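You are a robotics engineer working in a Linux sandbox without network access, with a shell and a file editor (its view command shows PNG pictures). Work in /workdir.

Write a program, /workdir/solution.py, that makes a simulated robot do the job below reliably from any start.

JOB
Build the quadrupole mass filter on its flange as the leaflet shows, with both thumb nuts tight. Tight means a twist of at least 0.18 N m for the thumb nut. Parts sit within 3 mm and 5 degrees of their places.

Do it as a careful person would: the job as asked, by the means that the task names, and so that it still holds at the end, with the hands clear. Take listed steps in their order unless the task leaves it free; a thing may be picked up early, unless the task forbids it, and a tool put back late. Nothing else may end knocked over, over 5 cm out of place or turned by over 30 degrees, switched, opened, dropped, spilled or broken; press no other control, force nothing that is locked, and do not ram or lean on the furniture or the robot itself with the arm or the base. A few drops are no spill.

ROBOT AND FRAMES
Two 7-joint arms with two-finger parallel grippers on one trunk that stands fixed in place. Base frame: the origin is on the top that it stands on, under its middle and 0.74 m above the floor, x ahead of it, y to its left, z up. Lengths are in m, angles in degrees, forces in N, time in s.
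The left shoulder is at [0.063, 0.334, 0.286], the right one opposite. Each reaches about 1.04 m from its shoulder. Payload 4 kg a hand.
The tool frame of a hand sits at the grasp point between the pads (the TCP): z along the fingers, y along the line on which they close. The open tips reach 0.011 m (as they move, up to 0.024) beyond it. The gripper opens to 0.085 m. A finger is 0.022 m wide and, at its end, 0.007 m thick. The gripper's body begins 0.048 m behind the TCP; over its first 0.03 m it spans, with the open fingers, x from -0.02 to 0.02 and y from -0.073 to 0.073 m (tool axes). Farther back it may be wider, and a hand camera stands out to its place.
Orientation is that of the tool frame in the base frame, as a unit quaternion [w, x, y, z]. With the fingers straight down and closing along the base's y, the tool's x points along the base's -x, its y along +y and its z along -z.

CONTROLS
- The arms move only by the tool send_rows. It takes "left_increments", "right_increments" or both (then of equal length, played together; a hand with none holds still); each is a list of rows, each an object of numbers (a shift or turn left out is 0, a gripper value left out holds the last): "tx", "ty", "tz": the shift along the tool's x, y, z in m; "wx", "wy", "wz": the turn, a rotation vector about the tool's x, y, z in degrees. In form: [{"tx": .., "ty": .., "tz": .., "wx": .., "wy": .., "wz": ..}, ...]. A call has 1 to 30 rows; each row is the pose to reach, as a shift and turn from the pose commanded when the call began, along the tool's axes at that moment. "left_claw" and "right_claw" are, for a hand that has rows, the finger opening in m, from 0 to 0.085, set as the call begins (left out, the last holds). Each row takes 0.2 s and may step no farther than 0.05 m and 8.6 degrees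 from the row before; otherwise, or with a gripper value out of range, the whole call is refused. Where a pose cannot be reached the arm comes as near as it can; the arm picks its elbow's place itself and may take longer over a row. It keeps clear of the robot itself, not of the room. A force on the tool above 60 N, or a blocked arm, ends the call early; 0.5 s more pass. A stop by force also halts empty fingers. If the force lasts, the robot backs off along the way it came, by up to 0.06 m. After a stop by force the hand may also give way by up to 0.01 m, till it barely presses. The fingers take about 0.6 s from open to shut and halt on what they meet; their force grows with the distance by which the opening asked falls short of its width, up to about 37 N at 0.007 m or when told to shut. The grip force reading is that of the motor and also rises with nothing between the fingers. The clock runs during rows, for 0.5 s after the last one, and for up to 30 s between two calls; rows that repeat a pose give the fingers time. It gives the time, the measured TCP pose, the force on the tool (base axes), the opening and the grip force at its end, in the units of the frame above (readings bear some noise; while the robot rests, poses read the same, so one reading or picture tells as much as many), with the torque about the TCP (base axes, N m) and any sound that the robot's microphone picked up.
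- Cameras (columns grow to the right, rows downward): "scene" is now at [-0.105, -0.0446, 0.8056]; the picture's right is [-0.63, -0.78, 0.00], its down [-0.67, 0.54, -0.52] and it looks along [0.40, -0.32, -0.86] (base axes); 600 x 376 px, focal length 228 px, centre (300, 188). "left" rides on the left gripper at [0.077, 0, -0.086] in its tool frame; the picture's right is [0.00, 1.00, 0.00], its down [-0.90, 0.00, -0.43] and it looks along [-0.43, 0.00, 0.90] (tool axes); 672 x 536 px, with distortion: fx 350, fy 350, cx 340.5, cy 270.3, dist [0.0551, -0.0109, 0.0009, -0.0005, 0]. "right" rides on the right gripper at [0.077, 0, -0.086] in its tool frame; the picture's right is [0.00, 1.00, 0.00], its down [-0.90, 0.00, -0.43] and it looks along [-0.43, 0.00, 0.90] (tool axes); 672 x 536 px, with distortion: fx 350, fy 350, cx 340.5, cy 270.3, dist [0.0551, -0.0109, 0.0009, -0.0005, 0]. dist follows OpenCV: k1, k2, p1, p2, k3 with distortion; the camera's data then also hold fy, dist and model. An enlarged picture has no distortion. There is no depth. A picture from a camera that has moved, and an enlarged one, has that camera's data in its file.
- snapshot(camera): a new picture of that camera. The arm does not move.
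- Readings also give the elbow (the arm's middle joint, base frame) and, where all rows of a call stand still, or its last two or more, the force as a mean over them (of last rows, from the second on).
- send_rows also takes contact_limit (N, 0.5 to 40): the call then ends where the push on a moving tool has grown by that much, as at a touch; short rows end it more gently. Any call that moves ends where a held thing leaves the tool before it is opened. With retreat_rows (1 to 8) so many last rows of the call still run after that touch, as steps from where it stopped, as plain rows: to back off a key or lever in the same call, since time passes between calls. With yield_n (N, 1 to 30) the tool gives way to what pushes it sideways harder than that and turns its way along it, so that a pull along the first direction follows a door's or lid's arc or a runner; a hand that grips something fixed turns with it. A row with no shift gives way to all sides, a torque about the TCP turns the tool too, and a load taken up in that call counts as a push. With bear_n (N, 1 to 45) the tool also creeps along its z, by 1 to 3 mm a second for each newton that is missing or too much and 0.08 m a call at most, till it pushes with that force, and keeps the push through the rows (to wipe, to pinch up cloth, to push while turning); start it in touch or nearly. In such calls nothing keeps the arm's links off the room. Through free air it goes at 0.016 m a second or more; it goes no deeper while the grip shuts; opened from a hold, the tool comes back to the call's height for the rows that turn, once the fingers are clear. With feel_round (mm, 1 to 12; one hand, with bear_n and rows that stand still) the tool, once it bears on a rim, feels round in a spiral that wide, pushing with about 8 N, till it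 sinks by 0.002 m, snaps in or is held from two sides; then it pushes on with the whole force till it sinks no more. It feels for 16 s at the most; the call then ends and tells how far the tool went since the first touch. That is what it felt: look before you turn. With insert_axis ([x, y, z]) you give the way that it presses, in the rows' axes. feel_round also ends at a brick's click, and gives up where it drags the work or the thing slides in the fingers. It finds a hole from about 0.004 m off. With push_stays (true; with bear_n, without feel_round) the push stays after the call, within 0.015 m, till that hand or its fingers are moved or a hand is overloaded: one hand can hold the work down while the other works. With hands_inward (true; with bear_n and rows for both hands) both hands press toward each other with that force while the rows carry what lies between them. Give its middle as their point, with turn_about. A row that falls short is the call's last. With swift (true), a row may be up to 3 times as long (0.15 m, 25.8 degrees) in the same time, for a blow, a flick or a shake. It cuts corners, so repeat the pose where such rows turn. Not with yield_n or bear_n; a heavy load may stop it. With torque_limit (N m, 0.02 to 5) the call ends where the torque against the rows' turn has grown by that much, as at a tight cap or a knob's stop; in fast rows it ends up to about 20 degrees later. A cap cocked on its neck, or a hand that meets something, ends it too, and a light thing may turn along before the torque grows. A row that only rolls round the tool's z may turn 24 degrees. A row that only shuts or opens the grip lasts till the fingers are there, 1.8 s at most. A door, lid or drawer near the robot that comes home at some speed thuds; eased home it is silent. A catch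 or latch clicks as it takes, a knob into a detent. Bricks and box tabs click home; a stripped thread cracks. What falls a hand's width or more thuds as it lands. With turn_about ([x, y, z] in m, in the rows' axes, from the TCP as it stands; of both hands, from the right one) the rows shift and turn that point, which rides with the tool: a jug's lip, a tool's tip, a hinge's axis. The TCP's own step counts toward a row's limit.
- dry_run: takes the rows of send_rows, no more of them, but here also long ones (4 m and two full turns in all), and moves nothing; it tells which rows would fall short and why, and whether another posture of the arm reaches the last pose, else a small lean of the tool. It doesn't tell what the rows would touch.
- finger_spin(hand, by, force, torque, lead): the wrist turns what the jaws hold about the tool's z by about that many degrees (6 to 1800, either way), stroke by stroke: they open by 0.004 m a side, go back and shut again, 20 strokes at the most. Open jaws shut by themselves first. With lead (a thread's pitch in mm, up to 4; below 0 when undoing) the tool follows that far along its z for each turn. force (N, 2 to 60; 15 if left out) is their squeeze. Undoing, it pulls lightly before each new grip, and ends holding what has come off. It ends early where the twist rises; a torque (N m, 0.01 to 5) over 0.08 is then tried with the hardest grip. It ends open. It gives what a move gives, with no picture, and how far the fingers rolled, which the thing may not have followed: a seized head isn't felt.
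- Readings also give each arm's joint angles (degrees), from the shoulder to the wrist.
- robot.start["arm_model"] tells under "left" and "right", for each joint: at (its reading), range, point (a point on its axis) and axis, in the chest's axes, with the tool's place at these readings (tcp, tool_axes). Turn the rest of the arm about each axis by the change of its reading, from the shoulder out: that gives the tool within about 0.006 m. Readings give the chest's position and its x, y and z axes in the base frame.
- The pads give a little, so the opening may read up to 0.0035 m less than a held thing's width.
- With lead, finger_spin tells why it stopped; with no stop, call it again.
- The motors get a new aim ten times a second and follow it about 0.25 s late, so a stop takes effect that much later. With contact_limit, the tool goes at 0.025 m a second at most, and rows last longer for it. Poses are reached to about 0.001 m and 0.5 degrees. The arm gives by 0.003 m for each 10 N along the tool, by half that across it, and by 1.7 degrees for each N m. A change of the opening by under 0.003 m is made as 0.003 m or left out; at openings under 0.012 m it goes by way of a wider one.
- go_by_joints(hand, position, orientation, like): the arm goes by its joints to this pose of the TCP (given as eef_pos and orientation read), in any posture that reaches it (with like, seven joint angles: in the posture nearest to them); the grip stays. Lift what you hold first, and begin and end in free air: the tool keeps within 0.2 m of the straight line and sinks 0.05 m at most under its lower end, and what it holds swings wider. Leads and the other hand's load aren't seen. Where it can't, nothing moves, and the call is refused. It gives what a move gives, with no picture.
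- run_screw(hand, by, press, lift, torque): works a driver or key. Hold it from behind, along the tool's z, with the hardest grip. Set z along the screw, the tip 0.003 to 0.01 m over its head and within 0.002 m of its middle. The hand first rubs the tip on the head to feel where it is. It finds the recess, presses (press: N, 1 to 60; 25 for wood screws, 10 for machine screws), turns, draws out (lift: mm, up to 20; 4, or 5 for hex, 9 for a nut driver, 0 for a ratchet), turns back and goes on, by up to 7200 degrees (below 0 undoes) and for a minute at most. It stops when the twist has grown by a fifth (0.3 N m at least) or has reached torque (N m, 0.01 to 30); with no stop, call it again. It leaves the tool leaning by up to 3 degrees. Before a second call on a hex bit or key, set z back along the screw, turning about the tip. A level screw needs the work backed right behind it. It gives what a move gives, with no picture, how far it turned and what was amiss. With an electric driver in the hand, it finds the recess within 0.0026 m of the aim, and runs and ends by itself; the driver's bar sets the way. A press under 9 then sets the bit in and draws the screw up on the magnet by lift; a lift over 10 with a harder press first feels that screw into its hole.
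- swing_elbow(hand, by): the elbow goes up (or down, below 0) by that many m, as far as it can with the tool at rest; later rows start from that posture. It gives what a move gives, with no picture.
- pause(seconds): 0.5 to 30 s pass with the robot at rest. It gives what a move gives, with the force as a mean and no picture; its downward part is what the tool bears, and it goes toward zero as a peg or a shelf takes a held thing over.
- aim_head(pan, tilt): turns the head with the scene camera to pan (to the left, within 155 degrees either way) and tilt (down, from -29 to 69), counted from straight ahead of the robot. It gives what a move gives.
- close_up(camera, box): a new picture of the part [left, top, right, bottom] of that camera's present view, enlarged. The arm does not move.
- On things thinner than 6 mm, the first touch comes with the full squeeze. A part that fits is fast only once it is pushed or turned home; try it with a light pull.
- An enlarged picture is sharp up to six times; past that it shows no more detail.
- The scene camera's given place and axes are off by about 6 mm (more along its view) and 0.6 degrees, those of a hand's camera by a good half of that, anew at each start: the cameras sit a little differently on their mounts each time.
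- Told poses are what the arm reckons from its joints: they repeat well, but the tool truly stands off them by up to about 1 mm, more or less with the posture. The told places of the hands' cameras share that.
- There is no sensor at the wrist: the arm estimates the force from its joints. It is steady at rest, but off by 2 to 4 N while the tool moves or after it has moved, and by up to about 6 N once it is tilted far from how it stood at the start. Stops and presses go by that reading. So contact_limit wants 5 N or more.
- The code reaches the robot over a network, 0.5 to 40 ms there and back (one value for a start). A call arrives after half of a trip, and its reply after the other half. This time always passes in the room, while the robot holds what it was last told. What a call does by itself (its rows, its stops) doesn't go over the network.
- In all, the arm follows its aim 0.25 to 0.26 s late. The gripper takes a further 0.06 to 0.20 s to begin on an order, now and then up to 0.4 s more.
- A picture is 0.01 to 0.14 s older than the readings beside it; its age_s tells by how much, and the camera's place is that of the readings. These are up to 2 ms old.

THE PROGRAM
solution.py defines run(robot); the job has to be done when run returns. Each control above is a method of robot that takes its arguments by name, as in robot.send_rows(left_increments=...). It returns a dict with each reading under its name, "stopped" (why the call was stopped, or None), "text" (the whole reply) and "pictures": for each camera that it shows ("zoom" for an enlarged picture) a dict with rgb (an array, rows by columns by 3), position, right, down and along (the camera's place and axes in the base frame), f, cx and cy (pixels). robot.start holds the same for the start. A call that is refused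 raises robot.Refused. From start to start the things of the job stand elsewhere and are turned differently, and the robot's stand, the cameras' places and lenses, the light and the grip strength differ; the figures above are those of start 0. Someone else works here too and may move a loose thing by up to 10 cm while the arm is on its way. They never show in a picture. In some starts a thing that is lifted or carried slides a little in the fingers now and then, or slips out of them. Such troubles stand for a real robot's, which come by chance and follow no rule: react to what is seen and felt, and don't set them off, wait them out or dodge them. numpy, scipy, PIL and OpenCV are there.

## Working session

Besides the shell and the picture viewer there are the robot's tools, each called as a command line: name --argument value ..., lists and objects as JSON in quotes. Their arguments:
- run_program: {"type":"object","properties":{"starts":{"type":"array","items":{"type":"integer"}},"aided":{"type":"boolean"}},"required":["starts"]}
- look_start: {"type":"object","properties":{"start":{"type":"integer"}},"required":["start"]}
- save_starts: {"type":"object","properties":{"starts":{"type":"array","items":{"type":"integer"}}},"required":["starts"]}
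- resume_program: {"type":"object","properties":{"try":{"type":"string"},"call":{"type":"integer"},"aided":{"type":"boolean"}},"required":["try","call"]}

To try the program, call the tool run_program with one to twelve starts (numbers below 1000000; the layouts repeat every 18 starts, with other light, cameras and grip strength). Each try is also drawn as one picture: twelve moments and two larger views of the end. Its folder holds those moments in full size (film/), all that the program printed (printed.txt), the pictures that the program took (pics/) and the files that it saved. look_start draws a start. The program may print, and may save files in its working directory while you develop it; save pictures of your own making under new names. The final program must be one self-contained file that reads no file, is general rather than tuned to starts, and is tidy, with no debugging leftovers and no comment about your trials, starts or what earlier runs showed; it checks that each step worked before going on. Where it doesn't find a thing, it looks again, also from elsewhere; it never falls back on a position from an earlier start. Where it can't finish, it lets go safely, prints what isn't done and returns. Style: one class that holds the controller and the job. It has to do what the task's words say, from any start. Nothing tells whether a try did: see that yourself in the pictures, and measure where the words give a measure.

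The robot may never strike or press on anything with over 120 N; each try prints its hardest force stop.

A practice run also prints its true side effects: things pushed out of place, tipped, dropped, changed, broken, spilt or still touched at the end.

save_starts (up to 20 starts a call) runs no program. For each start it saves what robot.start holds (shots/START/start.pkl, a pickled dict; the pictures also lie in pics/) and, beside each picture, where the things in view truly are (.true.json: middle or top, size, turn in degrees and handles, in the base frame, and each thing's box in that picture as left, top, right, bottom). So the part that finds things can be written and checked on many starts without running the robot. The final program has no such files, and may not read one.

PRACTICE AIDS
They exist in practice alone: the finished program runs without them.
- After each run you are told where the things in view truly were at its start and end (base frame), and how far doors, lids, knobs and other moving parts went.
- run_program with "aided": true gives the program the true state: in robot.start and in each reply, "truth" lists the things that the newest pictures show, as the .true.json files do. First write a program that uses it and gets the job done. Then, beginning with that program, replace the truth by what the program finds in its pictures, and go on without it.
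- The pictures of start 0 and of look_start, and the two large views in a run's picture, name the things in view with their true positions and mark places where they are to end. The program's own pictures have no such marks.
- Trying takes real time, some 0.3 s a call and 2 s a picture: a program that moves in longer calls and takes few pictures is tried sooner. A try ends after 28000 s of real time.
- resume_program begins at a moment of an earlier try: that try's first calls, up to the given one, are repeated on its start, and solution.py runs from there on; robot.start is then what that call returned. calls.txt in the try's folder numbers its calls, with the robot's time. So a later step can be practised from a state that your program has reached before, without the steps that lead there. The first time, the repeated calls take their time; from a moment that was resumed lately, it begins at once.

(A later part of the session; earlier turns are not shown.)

```bash
cd /workdir; python3 -c "
import json,pickle
for i in range(18):
    t=json.load(open(f'shots/{i}/pics/000_scene.true.json'))['things']
    d=pickle.load(open(f'shots/{i}/start.pkl','rb'))
    print('== start',i,'L',d['left_eef_pos'],'R',d['right_eef_pos'],d['right_joint angles'],d['head pan, tilt'],d['pictures']['scene']['position'],d['pictures']['scene']['f'],d['pictures']['right']['f'])
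    print('   ',' | '.join(f\"{x['name'][:10]} {x['centre'][0]:.3f},{x['centre'][1]:.3f} {x.get('yaw','-')}\" for x in t))
"; cat shots/1/pics/000_scene.true.json
```

```text
== start 0 L [0.5422, -0.0374, 0.2866] R [0.4491, -0.4445, 0.2629] [15.8, 18.3, 43.4, 97.5, -13.3, 69.5, -149.1] [-39.0, 59.0] [-0.105  -0.0446  0.8056] 227.5 350.0
    entrance l 0.038,-0.200 -4.0 | white pole 0.159,-0.225 -173.0 | pink pole  0.163,-0.133 -4.0 | exit lens 0.043,-0.124 -4.0 | pole rod 0.601,-0.121 -12.0 | pole rod 0.644,-0.130 -12.0 | pole rod 0.687,-0.139 -12.0 | pole rod 0.730,-0.149 -12.0 | long sleev 0.589,-0.176 -12.0 | short spac 0.651,-0.180 15.0 | long sleev 0.718,-0.203 -12.0 | short spac 0.620,-0.224 -159.0 | thumb nut 0.584,-0.210 80.0 | thumb nut 0.674,-0.229 -6.0 | quadrupole 0.637,0.151 -13.0 | pole board 0.654,-0.190 -12.0
== start 1 L [0.5435, 0.0152, 0.3038] R [0.4682, -0.4349, 0.2697] [20.1, 21.2, 48.6, 94.1, -16.5, 72.1, -148.3] [-20.5, 57.2] [-0.0916 -0.0256  0.8077] 284.5 350.0
    entrance l 0.155,-0.205 -14.0 | white pole 0.239,-0.246 13.0 | pink pole  0.290,-0.161 -14.0 | exit lens 0.174,-0.132 -14.0 | pole rod 0.672,-0.136 1.0 | pole rod 0.716,-0.136 1.0 | pole rod 0.760,-0.135 1.0 | pole rod 0.804,-0.135 1.0 | long sleev 0.672,-0.192 1.0 | long sleev 0.804,-0.191 1.0 | short spac 0.815,-0.235 -69.0 | thumb nut 0.698,-0.244 1.0 | thumb nut 0.780,-0.243 1.0 | blue lab t 0.367,0.042 - | quadrupole 0.803,0.100 20.0 | quadrupole 0.480,-0.190 0.0
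== start 2 L [0.5373, -0.0823, 0.2986] R [0.4101, -0.4744, 0.284] [21.1, 15.0, 55.9, 99.6, -13.1, 72.2, -142.1] [-16.8, 60.8] [-0.0943 -0.0199  0.8034] 281.8 350.0
    entrance l 0.065,-0.227 2.0 | white pole 0.182,-0.213 175.0 | pink pole  0.182,-0.147 2.0 | exit lens 0.062,-0.151 2.0 | pole rod 0.575,-0.166 8.0 | pole rod 0.619,-0.159 8.0 | pole rod 0.662,-0.153 8.0 | pole rod 0.706,-0.146 8.0 | long sleev 0.583,-0.221 8.0 | short spac 0.656,-0.244 -93.0 | long sleev 0.714,-0.202 8.0 | short spac 0.670,-0.208 8.0 | thumb nut 0.600,-0.258 105.0 | thumb nut 0.697,-0.257 8.0 | quadrupole 0.656,0.020 -1.0 | pole board 0.649,-0.211 8.0
== start 3 L [0.376, 0.0139, 0.2639] R [0.4904, -0.5708, 0.264] [-10.0, 28.6, 31.5, 80.0, -15.0, 75.5, -137.9] [-17.2, 61.4] [-0.0953 -0.0201  0.8026] 225.3 350.0
    entrance l 0.056,-0.231 -2.0 | white pole 0.176,-0.234 -2.0 | pink pole  0.168,-0.171 176.0 | exit lens 0.058,-0.155 -2.0 | pole rod 0.582,-0.142 5.0 | pole rod 0.626,-0.138 5.0 | pole rod 0.670,-0.135 5.0 | pole rod 0.714,-0.131 5.0 | long sleev 0.587,-0.198 5.0 | long sleev 0.718,-0.187 5.0 | short spac 0.666,-0.184 -77.0 | thumb nut 0.646,-0.232 32.0 | thumb nut 0.698,-0.241 5.0 | blue lab t 0.267,0.042 - | quadrupole 0.380,-0.190 0.0 | quadrupole 0.740,0.044 6.0
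== start 4 L [0.5433, 0.011, 0.3031] R [0.4282, -0.4417, 0.324] [27.0, 14.1, 56.5, 92.9, -11.9, 79.4, -149.0] [4.8, 63.4] [-0.095   0.0054  0.8002] 260.6 350.0
    entrance l 0.047,-0.225 2.0 | white pole 0.167,-0.222 2.0 | pink pole  0.165,-0.146 2.0 | exit lens 0.045,-0.149 2.0 | pole rod 0.597,-0.125 -8.0 | pole rod 0.640,-0.131 -8.0 | pole rod 0.684,-0.137 -8.0 | pole rod 0.727,-0.143 -8.0 | long sleev 0.589,-0.180 -8.0 | short spac 0.648,-0.162 80.0 | long sleev 0.720,-0.198 -8.0 | short spac 0.648,-0.217 101.0 | thumb nut 0.591,-0.220 32.0 | thumb nut 0.688,-0.246 -8.0 | quadrupole 0.678,0.034 1.0 | pole board 0.654,-0.189 -8.0
== start 5 L [0.3759, 0.0091, 0.3527] R [0.5052, -0.5196, 0.2485] [-0.1, 29.0, 36.8, 84.0, -17.7, 73.0, -141.2] [-21.3, 61.7] [-0.0972 -0.0245  0.8022] 253.7 350.0
    entrance l 0.034,-0.205 -8.0 | white pole 0.161,-0.252 60.0 | pink pole  0.175,-0.143 -7.0 | exit lens 0.044,-0.130 -8.0 | pole rod 0.577,-0.141 7.0 | pole rod 0.621,-0.136 7.0 | pole rod 0.665,-0.131 7.0 | pole rod 0.708,-0.125 7.0 | long sleev 0.584,-0.197 7.0 | short spac 0.628,-0.192 7.0 | long sleev 0.715,-0.181 7.0 | short spac 0.600,-0.167 -142.0 | thumb nut 0.606,-0.251 -178.0 | thumb nut 0.672,-0.228 108.0 | blue lab t 0.267,0.042 - | quadrupole 0.380,-0.190 0.0
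== start 6 L [0.54, 0.0616, 0.3019] R [0.4246, -0.4224, 0.347] [40.3, 15.4, 71.5, 91.0, -14.6, 84.1, -147.8] [-38.9, 65.3] [-0.1111 -0.0394  0.7981] 263.0 350.0
    entrance l 0.157,-0.245 4.0 | white pole 0.277,-0.237 4.0 | pink pole  0.249,-0.147 -107.0 | exit lens 0.152,-0.169 4.0 | pole rod 0.677,-0.197 35.0 | pole rod 0.713,-0.172 35.0 | pole rod 0.749,-0.147 35.0 | pole rod 0.785,-0.121 35.0 | long sleev 0.709,-0.243 35.0 | short spac 0.717,-0.203 32.0 | long sleev 0.817,-0.167 35.0 | short spac 0.754,-0.178 -81.0 | thumb nut 0.760,-0.253 -143.0 | thumb nut 0.793,-0.211 119.0 | blue lab t 0.367,0.042 - | quadrupole 0.763,0.096 9.0
== start 7 L [0.3754, -0.0238, 0.3472] R [0.4811, -0.4974, 0.3118] [7.9, 23.4, 45.1, 82.0, -16.4, 81.4, -142.5] [-25.6, 61.5] [-0.0989 -0.0293  0.8025] 258.3 350.0
    entrance l 0.053,-0.231 9.0 | white pole 0.185,-0.221 91.0 | pink pole  0.159,-0.137 9.0 | exit lens 0.041,-0.156 9.0 | pole rod 0.585,-0.155 10.0 | pole rod 0.628,-0.148 10.0 | pole rod 0.672,-0.140 10.0 | pole rod 0.715,-0.132 10.0 | long sleev 0.595,-0.210 10.0 | short spac 0.638,-0.203 10.0 | long sleev 0.725,-0.187 10.0 | short spac 0.691,-0.210 9.0 | thumb nut 0.607,-0.254 -45.0 | thumb nut 0.691,-0.248 -141.0 | blue lab t 0.267,0.042 - | quadrupole 0.380,-0.190 0.0
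== start 8 L [0.3762, 0.0026, 0.2614] R [0.4641, -0.5091, 0.2816] [3.8, 22.1, 40.4, 88.3, -14.7, 75.1, -141.8] [-21.8, 61.3] [-0.0968 -0.0252  0.8027] 271.8 350.0
    entrance l 0.038,-0.224 -1.0 | white pole 0.158,-0.226 -1.0 | pink pole  0.160,-0.150 -1.0 | exit lens 0.040,-0.148 -1.0 | pole rod 0.584,-0.134 0.0 | pole rod 0.628,-0.134 0.0 | pole rod 0.672,-0.134 0.0 | pole rod 0.716,-0.134 0.0 | long sleev 0.584,-0.190 0.0 | short spac 0.615,-0.187 -123.0 | long sleev 0.716,-0.190 0.0 | short spac 0.647,-0.233 156.0 | thumb nut 0.574,-0.240 -148.0 | thumb nut 0.691,-0.242 0.0 | blue lab t 0.267,0.042 - | quadrupole 0.380,-0.190 0.0
== start 9 L [0.543, 0.0166, 0.3224] R [0.4649, -0.6047, 0.2983] [-16.8, 26.5, 28.5, 76.1, -12.4, 80.4, -135.2] [-24.4, 61.5] [-0.0983 -0.0279  0.8025] 233.8 350.0
    entrance l 0.056,-0.219 5.0 | white pole 0.162,-0.217 55.0 | pink pole  0.169,-0.133 5.0 | exit lens 0.050,-0.143 5.0 | pole rod 0.584,-0.129 2.0 | pole rod 0.628,-0.128 2.0 | pole rod 0.672,-0.126 2.0 | pole rod 0.716,-0.124 2.0 | long sleev 0.586,-0.185 2.0 | short spac 0.698,-0.234 -125.0 | long sleev 0.718,-0.180 2.0 | short spac 0.700,-0.153 118.0 | thumb nut 0.614,-0.236 2.0 | thumb nut 0.658,-0.240 28.0 | quadrupole 0.748,0.060 0.0 | pole board 0.652,-0.183 2.0
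== start 10 L [0.5428, -0.0228, 0.3319] R [0.4515, -0.6027, 0.2595] [-21.1, 25.5, 21.3, 83.8, -9.4, 72.3, -136.6] [-17.1, 60.9] [-0.0946 -0.0202  0.8032] 242.1 350.0
    entrance l 0.046,-0.227 -4.0 | white pole 0.165,-0.235 -4.0 | pink pole  0.188,-0.131 -132.0 | exit lens 0.051,-0.152 -4.0 | pole rod 0.583,-0.130 -5.0 | pole rod 0.627,-0.133 -5.0 | pole rod 0.671,-0.137 -5.0 | pole rod 0.715,-0.140 -5.0 | long sleev 0.579,-0.186 -5.0 | short spac 0.677,-0.189 -18.0 | long sleev 0.710,-0.196 -5.0 | short spac 0.642,-0.257 10.0 | thumb nut 0.574,-0.232 75.0 | thumb nut 0.713,-0.238 -103.0 | quadrupole 0.731,0.042 10.0 | pole board 0.644,-0.191 -5.0
== start 11 L [0.54, 0.0668, 0.3361] R [0.427, -0.4592, 0.2998] [27.1, 17.6, 62.2, 95.8, -16.0, 76.3, -142.2] [-33.3, 53.6] [-0.0956 -0.0423  0.8125] 224.9 350.0
    entrance l 0.149,-0.206 -10.0 | white pole 0.236,-0.250 -52.0 | pink pole  0.280,-0.152 -10.0 | exit lens 0.162,-0.131 -10.0 | pole rod 0.694,-0.122 -10.0 | pole rod 0.737,-0.130 -10.0 | long sleev 0.684,-0.178 -10.0 | short spac 0.727,-0.185 -10.0 | long sleev 0.814,-0.201 -10.0 | short spac 0.770,-0.193 -10.0 | thumb nut 0.688,-0.242 -55.0 | thumb nut 0.757,-0.257 -122.0 | blue lab t 0.367,0.042 - | quadrupole 0.821,0.062 -12.0 | quadrupole 0.480,-0.190 0.0
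== start 12 L [0.5419, 0.0365, 0.296] R [0.4733, -0.6042, 0.278] [-15.6, 28.2, 29.8, 77.5, -13.9, 77.8, -134.5] [-33.7, 60.7] [-0.1029 -0.0381  0.8035] 264.2 350.0
    entrance l 0.044,-0.216 -2.0 | white pole 0.151,-0.251 -86.0 | pink pole  0.177,-0.124 -172.0 | exit lens 0.046,-0.140 -2.0 | pole rod 0.587,-0.125 -6.0 | pole rod 0.631,-0.130 -6.0 | pole rod 0.675,-0.134 -6.0 | long sleev 0.581,-0.180 -6.0 | short spac 0.641,-0.158 9.0 | long sleev 0.712,-0.195 -6.0 | short spac 0.683,-0.193 -44.0 | thumb nut 0.600,-0.235 -6.0 | thumb nut 0.681,-0.244 -6.0 | quadrupole 0.688,0.069 13.0 | pole board 0.647,-0.188 -6.0 | blue lab t 0.267,0.042 -
== start 13 L [0.3761, -0.0057, 0.2716] R [0.3734, -0.3947, 0.3197] [104.3, -43.1, 66.7, 103.7, 39.1, 95.2, 139.4] [-16.8, 61.0] [-0.0947 -0.0198  0.8031] 229.6 350.0
    entrance l 0.049,-0.235 0.0 | white pole 0.177,-0.256 54.0 | pink pole  0.169,-0.159 0.0 | exit lens 0.049,-0.159 0.0 | pole rod 0.581,-0.128 3.0 | pole rod 0.625,-0.126 3.0 | pole rod 0.669,-0.123 3.0 | pole rod 0.713,-0.120 3.0 | long sleev 0.584,-0.184 3.0 | short spac 0.659,-0.184 70.0 | long sleev 0.716,-0.176 3.0 | short spac 0.656,-0.227 45.0 | thumb nut 0.613,-0.234 3.0 | thumb nut 0.694,-0.230 3.0 | blue lab t 0.267,0.042 - | quadrupole 0.380,-0.190 0.0
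== start 14 L [0.5436, -0.0009, 0.3005] R [0.4972, -0.5159, 0.2878] [4.1, 27.2, 43.6, 81.0, -18.7, 79.2, -140.1] [-35.0, 63.9] [-0.107  -0.037   0.7997] 301.3 350.0
    entrance l 0.053,-0.210 -7.0 | white pole 0.189,-0.239 42.0 | pink pole  0.161,-0.123 -86.0 | exit lens 0.063,-0.135 -7.0 | pole rod 0.580,-0.127 -2.0 | pole rod 0.624,-0.128 -2.0 | pole rod 0.668,-0.130 -2.0 | pole rod 0.712,-0.131 -2.0 | long sleev 0.578,-0.183 -2.0 | short spac 0.621,-0.165 44.0 | long sleev 0.710,-0.187 -2.0 | short spac 0.591,-0.156 -78.0 | thumb nut 0.622,-0.223 -61.0 | thumb nut 0.695,-0.257 42.0 | quadrupole 0.638,0.095 -5.0 | pole board 0.644,-0.185 -2.0
== start 15 L [0.5377, -0.0796, 0.302] R [0.4047, -0.5176, 0.3122] [-1.9, 12.7, 33.9, 92.9, -7.2, 76.6, -143.2] [-28.6, 55.3] [-0.094  -0.036   0.8102] 232.7 350.0
    entrance l 0.049,-0.217 -8.0 | white pole 0.168,-0.233 -8.0 | pink pole  0.166,-0.174 172.0 | exit lens 0.059,-0.141 -8.0 | pole rod 0.582,-0.136 3.0 | pole rod 0.626,-0.133 3.0 | pole rod 0.670,-0.131 3.0 | pole rod 0.714,-0.129 3.0 | long sleev 0.585,-0.192 3.0 | short spac 0.647,-0.257 120.0 | long sleev 0.717,-0.185 3.0 | short spac 0.633,-0.205 96.0 | thumb nut 0.578,-0.230 -126.0 | thumb nut 0.694,-0.238 3.0 | quadrupole 0.730,0.024 -1.0 | pole board 0.651,-0.188 3.0
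== start 16 L [0.5432, 0.0266, 0.3488] R [0.4955, -0.5107, 0.2758] [3.8, 26.8, 41.7, 83.2, -18.0, 76.7, -141.1] [-24.7, 62.1] [-0.0992 -0.028   0.8017] 245.9 350.0
    entrance l 0.045,-0.209 4.0 | white pole 0.165,-0.200 4.0 | pink pole  0.159,-0.125 4.0 | exit lens 0.039,-0.134 4.0 | pole rod 0.584,-0.137 1.0 | pole rod 0.628,-0.137 1.0 | pole rod 0.672,-0.136 1.0 | pole rod 0.716,-0.135 1.0 | long sleev 0.585,-0.193 1.0 | short spac 0.655,-0.251 149.0 | long sleev 0.717,-0.191 1.0 | short spac 0.691,-0.221 -64.0 | thumb nut 0.629,-0.193 13.0 | thumb nut 0.606,-0.248 -35.0 | quadrupole 0.665,0.054 -15.0 | pole board 0.651,-0.192 1.0
== start 17 L [0.3733, -0.0479, 0.2439] R [0.4568, -0.4589, 0.2659] [14.0, 20.0, 44.3, 95.1, -14.7, 70.9, -146.6] [-23.0, 60.8] [-0.0969 -0.0268  0.8033] 236.8 350.0
    entrance l 0.050,-0.228 0.0 | white pole 0.191,-0.261 37.0 | pink pole  0.170,-0.152 0.0 | exit lens 0.050,-0.152 0.0 | pole rod 0.581,-0.143 -9.0 | pole rod 0.625,-0.150 -9.0 | pole rod 0.668,-0.157 -9.0 | pole rod 0.711,-0.165 -9.0 | long sleev 0.572,-0.199 -9.0 | long sleev 0.702,-0.220 -9.0 | short spac 0.659,-0.213 -9.0 | thumb nut 0.589,-0.254 -9.0 | thumb nut 0.652,-0.244 79.0 | blue lab t 0.267,0.042 - | quadrupole 0.380,-0.190 0.0 | quadrupole 0.650,0.094 2.0
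{"time_s": 0.0, "things": [{"name": "entrance lens", "centre": [0.155, -0.205, 0.018], "size": [0.092, 0.04, 0.003], "yaw": -14.0, "tilt": 0, "foot_top_z": [0.016, 0.019], "box": [317, 239, 337, 272]}, {"name": "white pole collar", "centre": [0.239, -0.246, 0.024], "size": [0.092, 0.04, 0.016], "yaw": 13.0, "tilt": 9, "foot_top_z": [0.008, 0.039], "box": [314, 209, 343, 241]}, {"name": "pink pole collar", "centre": [0.29, -0.161, 0.022], "size": [0.092, 0.04, 0.012], "yaw": -14.0, "tilt": 0, "foot_top_z": [0.016, 0.028], "box": [288, 206, 304, 235]}, {"name": "exit lens", "centre": [0.174, -0.132, 0.02], "size": [0.092, 0.04, 0.007], "yaw": -14.0, "tilt": 0, "foot_top_z": [0.016, 0.023], "box": [292, 242, 310, 275]}, {"name": "pole rod", "centre": [0.672, -0.136, 0.058], "size": [0.012, 0.012, 0.1], "yaw": 1.0, "tilt": 0, "foot_top_z": [0.008, 0.108], "box": [249, 119, 255, 135]}, {"name": "pole rod", "centre": [0.716, -0.136, 0.058], "size": [0.012, 0.012, 0.1], "yaw": 1.0, "tilt": 0, "foot_top_z": [0.008, 0.108], "box": [246, 111, 250, 127]}, {"name": "pole rod", "centre": [0.76, -0.135, 0.058], "size": [0.012, 0.012, 0.1], "yaw": 1.0, "tilt": 0, "foot_top_z": [0.008, 0.108], "box": [243, 103, 247, 120]}, {"name": "pole rod", "centre": [0.804, -0.135, 0.058], "size": [0.012, 0.012, 0.1], "yaw": 1.0, "tilt": 0, "foot_top_z": [0.008, 0.108], "box": [239, 96, 244, 112]}, {"name": "long sleeve", "centre": [0.672, -0.192, 0.04], "size": [0.014, 0.013, 0.064], "yaw": 1.0, "tilt": 0, "foot_top_z": [0.008, 0.072], "box": [265, 122, 270, 137]}, {"name": "long sleeve", "centre": [0.804, -0.191, 0.04], "size": [0.014, 0.013, 0.064], "yaw": 1.0, "tilt": 0, "foot_top_z": [0.008, 0.072], "box": [255, 100, 260, 114]}, {"name": "short spacer", "centre": [0.815, -0.235, 0.016], "size":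 [0.014, 0.013, 0.015], "yaw": -69.0, "tilt": 0, "foot_top_z": [0.008, 0.023]}, {"name": "thumb nut", "centre": [0.698, -0.244, 0.016], "size": [0.025, 0.024, 0.015], "yaw": 1.0, "tilt": 0, "foot_top_z": [0.008, 0.023], "box": [276, 122, 283, 129]}, {"name": "thumb nut", "centre": [0.78, -0.243, 0.016], "size": [0.025, 0.024, 0.015], "yaw": 1.0, "tilt": 0, "foot_top_z": [0.008, 0.023], "box": [269, 109, 276, 115]}, {"name": "blue lab t-shirt", "centre": [0.367, 0.042, 0.044], "corners": [[0.292, 0.105, 0.061], [0.296, -0.048, 0.003], [0.515, -0.022, 0.007], [0.468, 0.127, 0.002]], "top_z": 0.144, "own_corners": [[0.376, -0.052, 0.004], [0.348, 0.052, 0.002], [0.496, -0.038, 0.012], [0.308, -0.027, 0.001]], "lies_open": 0.12, "neck": [0.4, 0.153, 0.004], "box": [185, 180, 261, 253]}, {"name": "quadrupole leaflet", "centre": [0.803, 0.1, 0.133], "size": [0.42, 0.193, 0.265], "yaw": 20.0, "tilt": 0, "foot_top_z": [0.0, 0.265], "box": [115, 50, 237, 180]}, {"name": "quadrupole flange", "centre": [0.48, -0.19, 0.077], "size": [0.12, 0.12, 0.153], "yaw": 0.0, "tilt": 0, "foot_top_z": [0.0, 0.153], "box": [267, 137, 302, 189]}]}
```

View /workdir/runs/002_start14/pics/000_scene.png

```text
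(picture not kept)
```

```bash
cd /workdir; mkdir -p dev; cat > dev/lib.py <<'EOF'
import numpy as np, cv2, pickle, time
from scipy.spatial.transform import Rotation as Rot
def quat2R(q): return Rot.from_quat([q[1],q[2],q[3],q[0]]).as_matrix()
def R2quat(R):
    q=Rot.from_matrix(R).as_quat(); return [float(q[3]),float(q[0]),float(q[1]),float(q[2])]
DOWN=np.diag([-1.,1,-1])
def Rz(a): return Rot.from_euler('z',a,degrees=True).as_matrix()
def Rx(a): return Rot.from_euler('x',a,degrees=True).as_matrix()
def Ry(a): return Rot.from_euler('y',a,degrees=True).as_matrix()
class Arm:
    def __init__(s,robot,hand='right'):
        s.r=robot; s.h=hand; s.last=robot.start; s.sync(); s.n=0
    def sync(s):
        s.p=np.array(s.last[s.h+'_eef_pos']); s.R=quat2R(s.last[s.h+'_orientation'])
    def move(s,p,R=None,claw=None,step=0.045,astep=8,hold=0,**kw):
        p=np.array(p,float); R=s.R if R is None else R
        while True:
            d=s.R.T@(p-s.p); w=Rot.from_matrix(s.R.T@R).as_rotvec(degrees=True)
            n=max(1,int(np.ceil(max(np.linalg.norm(d)/step,np.linalg.norm(w)/astep))))
            m=min(n,30-hold)
            rows=[dict(zip(['tx','ty','tz','wx','wy','wz'],map(float,np.r_[d,w]*(i/n)))) for i in range(1,m+1)]
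            rows+= [rows[-1]]*hold
            a={s.h+'_increments':rows}
            if claw is not None: a[s.h+'_claw']=claw
            s.last=s.r.send_rows(**a,**kw)
            s.p=s.p+s.R@d*(m/n); s.R=s.R@Rot.from_rotvec(w*m/n,degrees=True).as_matrix()
            if s.last['stopped']: print('STOP',s.last['stopped']); s.sync(); return s.last
            if m==n: return s.last
    def show(s,tag=''):
        l=s.last;h=s.h
        print(tag,'t',l['time'],'cmd',np.round(s.p,4),'pos',l[h+'_eef_pos'],'q',l[h+'_orientation'],'F',l[h+'_ft_force'],'T',l[h+'_wrist_torque'],'w',l[h+'_gripper_width'],l[h+'_gripper_force'],'J',l[h+'_joint angles'])
EOF
cat dev/lib.py > solution.py; cat >> solution.py <<'EOF'
def run(robot):
    A=Arm(robot); L=Arm(robot,'left')
    L.move([0.35,0.35,0.4]); L.show()
    print(L.last.keys(), L.last['pictures'].keys()); print(L.last['text'])
    A.move([0.58,-0.16,0.27],Rz(-13)@Rx(30)@Rz(90)@DOWN); A.show()
    r=robot.snapshot(camera='right'); print(r['text'])
    for box in ([100,0,580,380],[100,0,340,190],[340,0,580,190],[100,170,340,360],[340,170,580,360]):
        r=robot.close_up(camera='right',box=box); print(r['text'], {k:(v if k!='rgb' else v.shape) for k,v in r['pictures']['zoom'].items()})
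    A.move([0.66,-0.19,0.2],DOWN); A.show()
    r=robot.snapshot(camera='right')
    r=robot.close_up(camera='right',box=[190,90,490,390])
    A.move([0.40,-0.19,0.22],DOWN); A.show()
    r=robot.snapshot(camera='right')
    r=robot.close_up(camera='right',box=[190,90,490,390])
    A.move([0.16,-0.17,0.2],DOWN); A.show()
    r=robot.snapshot(camera='right')
    print(r['text'])
EOF
```

```text
(no output)
```

run_program --starts '[0]' --aided true

```text
start 0: the program ran to its end; ended at 16 s after 16 calls; force stops 0; side effects: none; picture: runs/003_start0/film.png
truly, at the start (base frame, m): entrance lens middle [0.038, -0.2, 0.018], turned -4.0 degrees; white pole collar middle [0.159, -0.225, 0.024], turned -173.0 degrees; pink pole collar middle [0.163, -0.133, 0.022], turned -4.0 degrees; exit lens middle [0.043, -0.124, 0.02], turned -4.0 degrees; pole rod middle [0.601, -0.121, 0.058], turned -12.0 degrees; pole rod middle [0.644, -0.13, 0.058], turned -12.0 degrees; pole rod middle [0.687, -0.139, 0.058], turned -12.0 degrees; pole rod middle [0.73, -0.149, 0.058], turned -12.0 degrees; long sleeve middle [0.589, -0.176, 0.04], turned -12.0 degrees; short spacer middle [0.651, -0.18, 0.016], turned 15.0 degrees; long sleeve middle [0.718, -0.203, 0.04], turned -12.0 degrees; short spacer middle [0.62, -0.224, 0.016], turned -159.0 degrees; thumb nut middle [0.584, -0.21, 0.016], turned 80.0 degrees; thumb nut middle [0.674, -0.229, 0.016], turned -6.0 degrees; quadrupole leaflet middle [0.637, 0.151, 0.133], turned -13.0 degrees; pole board middle [0.654, -0.19, 0.019], turned -12.0 degrees
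truly, at the end (base frame, m): entrance lens middle [0.038, -0.2, 0.018], turned -4.0 degrees; white pole collar middle [0.159, -0.225, 0.024], turned -173.0 degrees; pink pole collar middle [0.163, -0.133, 0.022], turned -4.0 degrees; exit lens middle [0.043, -0.124, 0.02], turned -4.0 degrees; pole rod middle [0.601, -0.121, 0.058], turned -12.0 degrees; pole rod middle [0.644, -0.13, 0.058], turned -12.0 degrees; pole rod middle [0.687, -0.139, 0.058], turned -12.0 degrees; pole rod middle [0.73, -0.149, 0.058], turned -12.0 degrees; long sleeve middle [0.589, -0.176, 0.04], turned -12.0 degrees; short spacer middle [0.651, -0.18, 0.016], turned 15.0 degrees; long sleeve middle [0.718, -0.203, 0.04], turned -12.0 degrees; short spacer middle [0.62, -0.224, 0.016], turned -159.0 degrees; thumb nut middle [0.584, -0.21, 0.016], turned 80.0 degrees; thumb nut middle [0.674, -0.229, 0.016], turned -6.0 degrees; lens board middle [0.1, -0.167, 0.008], turned -4.0 degrees; blue lab t-shirt middle [0.267, 0.042, 0.044], its own corners (two of the hem, then the upper outer ends) [[0.276, -0.052, 0.004], [0.248, 0.052, 0.002], [0.396, -0.038, 0.012], [0.208, -0.027, 0.001]], the middle of its top edge [0.3, 0.153, 0.004], 12% lying open
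the tool's z of: [50.0, -360.0]
chest position: [0.0001, -0.0001, 0.2858]
chest axes: [[1.0, 0.0, 0.0], [0.0, 1.0, 0.0], [0.0, 0.0, 1.0]]
head pan, tilt: [-39.0, 59.0]
 t 8.0 cmd [ 0.58 -0.16  0.27] pos [0.5804, -0.1601, 0.2702] q [0.202, -0.601, 0.756, 0.161] F [1.4, 0.2, 1.0] T [-0.1, 0.32, -0.02] w 0.0852 0.0 J [11.4, 27.8, 14.3, 85.2, -39.6, 66.5, -86.1]
taken
1.43 times; it has an f, cx and cy of its own {'position': array([ 0.5558, -0.2675,  0.3075]), 'right': array([-9.741e-01,  2.259e-01,  3.000e-04]), 'down': array([0.1286, 0.5535, 0.8228]), 'along': array([ 0.1858,  0.8016, -0.5682]), 'f': 501.9, 'cx': 336.2, 'cy': 378.4, 'age_s': 0.04, 'rgb': (538, 672, 3)}
2.87 times; it has an f, cx and cy of its own {'position': array([ 0.5557, -0.2675,  0.3075]), 'right': array([-9.741e-01,  2.259e-01,  3.000e-04]), 'down': array([0.1286, 0.5535, 0.8228]), 'along': array([ 0.1858,  0.8016, -0.5683]), 'f': 1004.6, 'cx': 673.0, 'cy': 757.3, 'age_s': 0.023, 'rgb': (538, 672, 3)}
2.87 times; it has an f, cx and cy of its own {'position': array([ 0.5557, -0.2675,  0.3075]), 'right': array([-9.741e-01,  2.259e-01,  2.000e-04]), 'down': array([0.1286, 0.5536, 0.8228]), 'along': array([ 0.1858,  0.8015, -0.5683]), 'f': 1002.9, 'cx': 1.3, 'cy': 756.1, 'age_s': 0.016, 'rgb': (538, 672, 3)}
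2.84 times; it has an f, cx and cy of its own {'position': array([ 0.5557, -0.2675,  0.3075]), 'right': array([-9.741e-01,  2.259e-01,  3.000e-04]), 'down': array([0.1286, 0.5536, 0.8228]), 'along': array([ 0.1858,  0.8015, -0.5683]), 'f': 994.5, 'cx': 670.3, 'cy': 283.7, 'age_s': 0.033, 'rgb': (538, 672, 3)}
2.84 times; it has an f, cx and cy of its own {'position': array([ 0.5557, -0.2675,  0.3075]), 'right': array([-9.741e-01,  2.259e-01,  3.000e-04]), 'down': array([0.1286, 0.5536, 0.8228]), 'along': array([ 0.1858,  0.8016, -0.5683]), 'f': 994.5, 'cx': 3.5, 'cy': 283.7, 'age_s': 0.039, 'rgb': (538, 672, 3)}
 t 11.8 cmd [ 0.66 -0.19  0.2 ] pos [0.6602, -0.1903, 0.1996] q [0.0, 0.001, 1.0, -0.001] F [0.2, 0.2, 0.8] T [-0.07, 0.05, 0.11] w 0.0852 0.0 J [30.1, 51.0, 43.3, 55.5, -32.3, 83.7, -175.5]
 t 14.3 cmd [ 0.4  -0.19  0.22] pos [0.4009, -0.19, 0.2199] q [0.0, 0.001, 1.0, -0.001] F [0.1, -0.3, 0.8] T [0.03, 0.05, 0.02] w 0.0852 0.0 J [78.4, 33.3, 85.1, 109.4, -35.2, 71.3, -161.6]
 t 16.2 cmd [ 0.16 -0.17  0.2 ] pos [0.161, -0.1695, 0.1994] q [0.003, 0.001, 1.0, -0.001] F [1.4, 0.5, 1.0] T [-0.15, 0.2, 0.04] w 0.0852 0.0 J [133.0, 46.8, 130.4, 137.4, -34.4, 79.0, -164.7]
taken
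```

```bash
cd /workdir; ls -R runs/003_start0; head -40 runs/003_start0/printed.txt; cat runs/003_start0/calls.txt
```

```text
runs/003_start0:
calls.txt
film
film.png
pics
printed.txt
solution.py

runs/003_start0/film:
00_0s.png
01_0s.png
02_8s.png
03_8s.png
04_8s.png
05_8s.png
06_14s.png
07_14s.png
08_14s.png
09_14s.png
10_16s.png
11_16s.png

runs/003_start0/pics:
000_left.json
000_left.png
000_right.json
000_right.png
000_scene.json
000_scene.png
004_right.json
004_right.png
005_zoom.json
005_zoom.png
006_zoom.json
006_zoom.png
007_zoom.json
007_zoom.png
008_zoom.json
008_zoom.png
009_zoom.json
009_zoom.png
011_right.json
011_right.png
012_zoom.json
012_zoom.png
015_right.json
015_right.png
016_zoom.json
016_zoom.png
018_right.json
018_right.png
 t 4.5 cmd [0.35 0.35 0.4 ] pos [0.3498, 0.3507, 0.4005] q [0.002, 0.0, 1.0, -0.001] F [0.9, 1.2, 0.0] T [-0.14, 0.17, -0.03] w 0.0852 0.1 J [-75.1, 30.5, -112.7, 91.3, 28.4, 99.8, 144.6]
dict_keys(['stopped', 'text', 'time', 'left_eef_pos', 'left_orientation', 'left_ft_force', 'left_wrist_torque', 'left_gripper_width', 'left_gripper_force', 'left_joint angles', 'left_elbow', 'right_eef_pos', 'right_orientation', 'right_ft_force', 'right_wrist_torque', 'right_gripper_width', 'right_gripper_force', 'right_joint angles', 'right_elbow', "left joints allow a turn about the tool's z of", 'chest position', 'chest axes', 'head pan, tilt', 'truth', 'pictures']) dict_keys([])
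time: 4.5
left_eef_pos: [0.3498, 0.3507, 0.4005]
left_orientation: [0.002, 0.0, 1.0, -0.001]
left_ft_force: [0.9, 1.2, 0.0]
left_wrist_torque: [-0.14, 0.17, -0.03]
left_gripper_width: 0.0852
left_gripper_force: 0.1
left_joint angles: [-75.1, 30.5, -112.7, 91.3, 28.4, 99.8, 144.6]
left_elbow: [0.1001, 0.5349, 0.6509]
right_eef_pos: [0.4491, -0.4446, 0.2628]
right_orientation: [0.0, -0.001, 1.0, 0.0]
right_ft_force: [-0.2, 0.1, 0.4]
right_wrist_torque: [-0.05, -0.01, -0.11]
right_gripper_width: 0.0852
right_gripper_force: 0.1
right_joint angles: [15.8, 18.4, 43.4, 97.4, -13.4, 69.5, -149.1]
right_elbow: [0.1936, -0.3, 0.6839]
left joints allow a turn about the tool's z of: [50.0, -360.0]
chest position: [0.0001, -0.0001, 0.2858]
chest axes: [[1.0, 0.0, 0.0], [0.0, 1.0, 0.0], [0.0, 0.0, 1.0]]
head pan, tilt: [-39.0, 59.0]
 t 8.0 cmd [ 0.58 -0.16  0.27] pos [0.5804, -0.1601, 0.2702] q [0.202, -0.601, 0.756, 0.161] F [1.4, 0.2, 1.0] T [-0.1, 0.32, -0.02] w 0.0852 0.0 J [11.4, 27.8, 14.3, 85.2, -39.6, 66.5, -86.1]
taken
1.43 times; it has an f, cx and cy of its own {'position': array([ 0.5558, -0.2675,  0.3075]), 'right': array([-9.741e-01,  2.259e-01,  3.000e-04]), 'down': array([0.1286, 0.5535, 0.8228]), 'along': array([ 0.1858,  0.8016, -0.5682]), 'f': 501.9, 'cx': 336.2, 'cy': 378.4, 'age_s': 0.04, 'rgb': (538, 672, 3)}
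2.87 times; it has an f, cx and cy of its own {'position': array([ 0.5557, -0.2675,  0.3075]), 'right': array([-9.741e-01,  2.259e-01,  3.000e-04]), 'down': array([0.1286, 0.5535, 0.8228]), 'along': array([ 0.1858,  0.8016, -0.5683]), 'f': 1004.6, 'cx': 673.0, 'cy': 757.3, 'age_s': 0.023, 'rgb': (538, 672, 3)}
2.87 times; it has an f, cx and cy of its own {'position': array([ 0.5557, -0.2675,  0.3075]), 'right': array([-9.741e-01,  2.259e-01,  2.000e-04]), 'down': array([0.1286, 0.5536, 0.8228]), 'along': array([ 0.1858,  0.8015, -0.5683]), 'f': 1002.9, 'cx': 1.3, 'cy': 756.1, 'age_s': 0.016, 'rgb': (538, 672, 3)}
2.84 times; it has an f, cx and cy of its own {'position': array([ 0.5557, -0.2675,  0.3075]), 'right': array([-9.741e-01,  2.259e-01,  3.000e-04]), 'down': array([0.1286, 0.5536, 0.8228]), 'along': array([ 0.1858,  0.8015, -0.5683]), 'f': 994.5, 'cx': 670.3, 'cy': 283.7, 'age_s': 0.033, 'rgb': (538, 672, 3)}
2.84 times; it has an f, cx and cy of its own {'position': array([ 0.5557, -0.2675,  0.3075]), 'right': array([-9.741e-01,  2.259e-01,  3.000e-04]), 'down': array([0.1286, 0.5536, 0.8228]), 'along': array([ 0.1858,  0.8016, -0.5683]), 'f': 994.5, 'cx': 3.5, 'cy': 283.7, 'age_s': 0.039, 'rgb': (538, 672, 3)}
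 t 11.8 cmd [ 0.66 -0.19  0.2 ] pos [0.6602, -0.1903, 0.1996] q [0.0, 0.001, 1.0, -0.001] F [0.2, 0.2, 0.8] T [-0.07, 0.05, 0.11] w 0.0852 0.0 J [30.1, 51.0, 43.3, 55.5, -32.3, 83.7, -175.5]
 t 14.3 cmd [ 0.4  -0.19  0.22] pos [0.4009, -0.19, 0.2199] q [0.0, 0.001, 1.0, -0.001] F [0.1, -0.3, 0.8] T [0.03, 0.05, 0.02] w 0.0852 0.0 J [78.4, 33.3, 85.1, 109.4, -35.2, 71.3, -161.6]
 t 16.2 cmd [ 0.16 -0.17  0.2 ] pos [0.161, -0.1695, 0.1994] q [0.003, 0.001, 1.0, -0.001] F [1.4, 0.5, 1.0] T [-0.15, 0.2, 0.04] w 0.0852 0.0 J [133.0, 46.8, 130.4, 137.4, -34.4, 79.0, -164.7]
taken
1 4.5 s send_rows
2 8.0 s send_rows
3 8.0 s snapshot
4 8.1 s close_up
5 8.1 s close_up
6 8.2 s close_up
7 8.2 s close_up
8 8.3 s close_up
9 11.8 s send_rows
10 11.8 s snapshot
11 11.8 s close_up
12 14.3 s send_rows
13 14.4 s snapshot
14 14.4 s close_up
15 16.2 s send_rows
16 16.2 s snapshot
```

View /workdir/runs/003_start0/film.png

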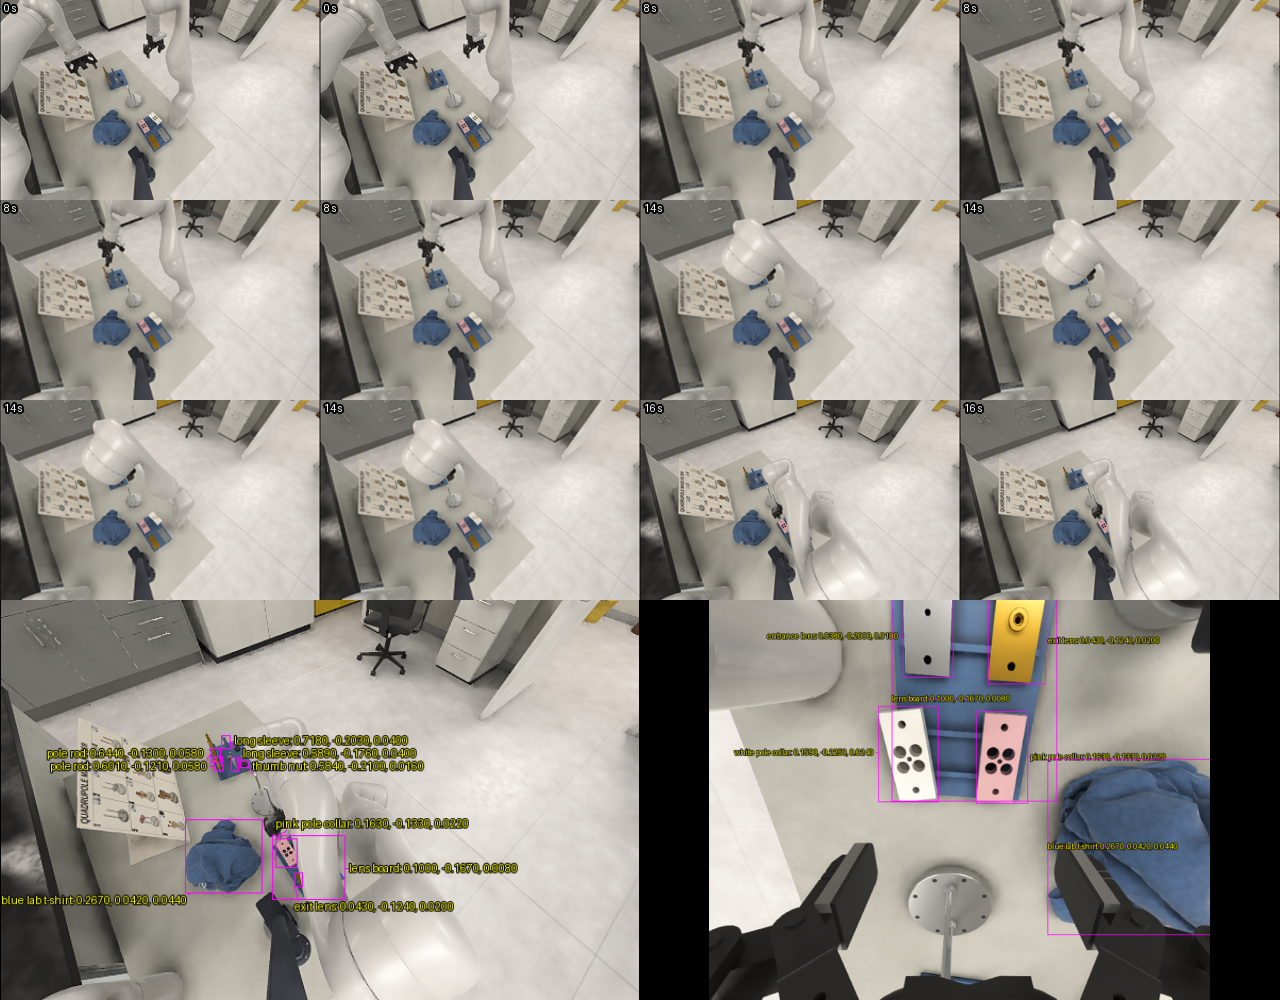

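```bash
cd /workdir; python3 -c "
import cv2,numpy as np
d='runs/003_start0/pics/'
ims=[cv2.imread(d+f'00{i}_zoom.png') for i in (6,7,8,9)]
m=np.vstack([np.hstack(ims[:2]),np.hstack(ims[2:])])
cv2.imwrite('view/leaf.png',m[::-1,::-1])
cv2.imwrite('view/leaf1.png',cv2.resize(cv2.imread(d+'005_zoom.png')[::-1,::-1],None,fx=2,fy=2,interpolation=cv2.INTER_CUBIC))
"
```

```text
(no output)
```

View /workdir/view/leaf.png

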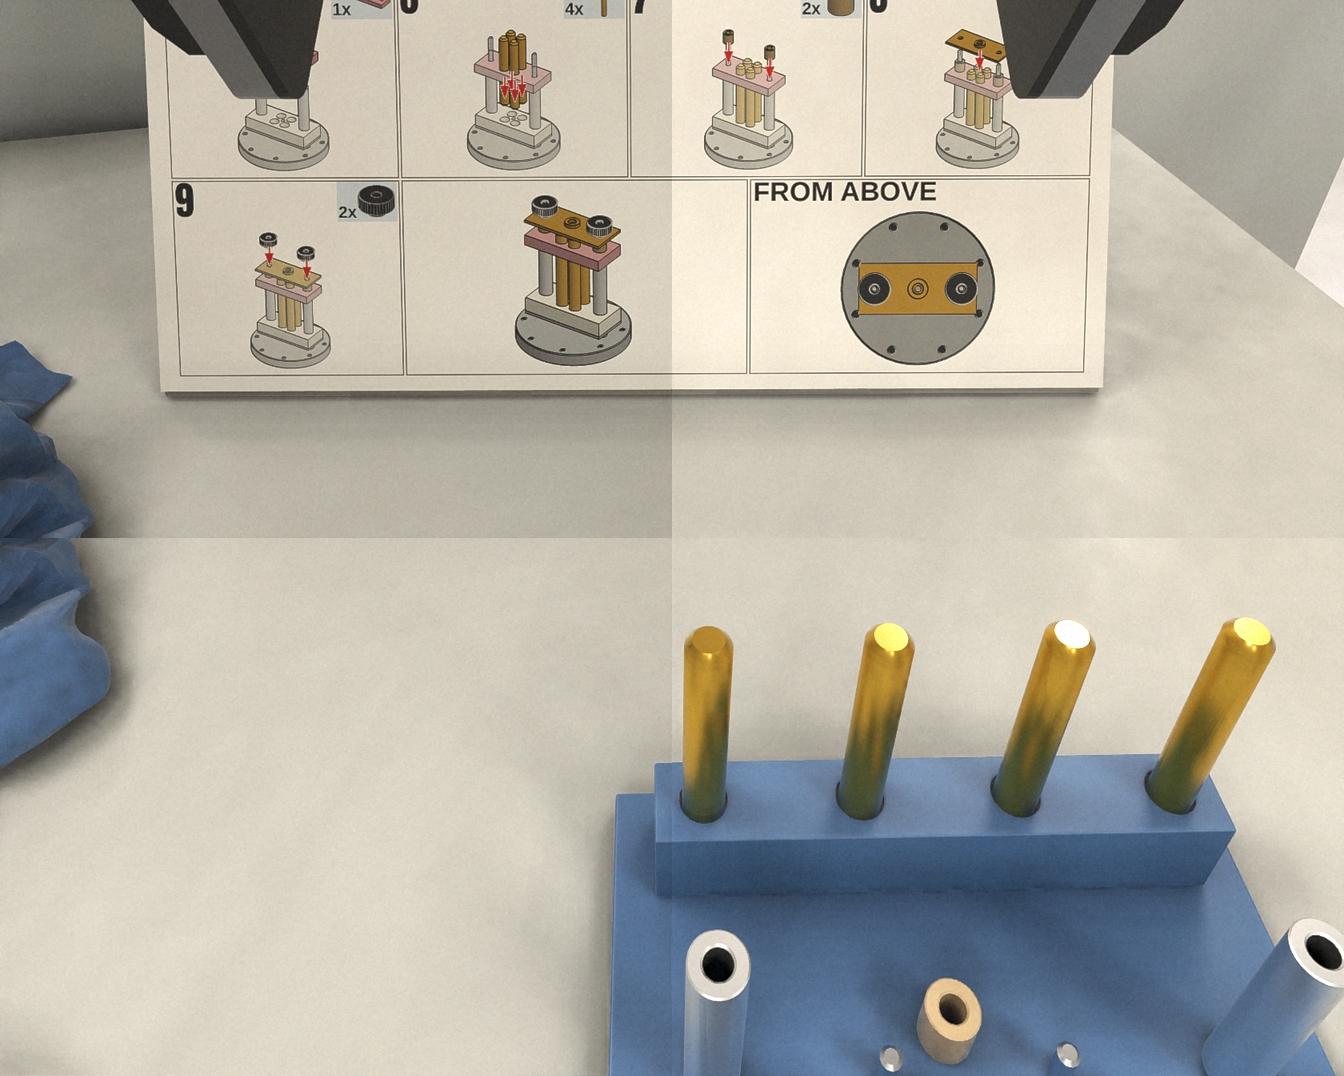

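```bash
cd /workdir; python3 -c "
import cv2,numpy as np
d='runs/003_start0/pics/'
ims=[cv2.resize(cv2.imread(d+f),(672,536)) for f in ('011_right.png','012_zoom.png','015_right.png','016_zoom.png')]
m=np.vstack([np.hstack(ims[:2]),np.hstack(ims[2:])])
cv2.imwrite('view/a.png',m)
"
cat dev/lib.py > solution.py; cat >> solution.py <<'EOF'
def run(robot):
    A=Arm(robot); L=Arm(robot,'left')
    L.move([0.35,0.35,0.4]); L.show()
    A.move([0.56,-0.16,0.36],Rz(-13)@Rx(38)@Rz(90)@DOWN); A.show()
    A.move([0.57,-0.12,0.40],Rz(-13)@Rx(35)@Rz(90)@DOWN); A.show()
    r=robot.snapshot(camera='right')
    A.move([0.58,-0.05,0.36],Rz(-13)@Rx(20)@Rz(90)@DOWN); A.show()
    r=robot.snapshot(camera='right')
    for box in ([100,0,580,380],[100,0,340,190],[340,0,580,190],[100,170,340,360],[340,170,580,360]):
        r=robot.close_up(camera='right',box=box)
    A.move([0.38,-0.27,0.16],Rx(40)@Rz(90)@DOWN); A.show()
    r=robot.snapshot(camera='right')
    for box in ([200,100,480,380],[220,100,400,240],[220,240,400,380]):
        r=robot.close_up(camera='right',box=box)
    print(r['truth'])
EOF
```

```text
(no output)
```

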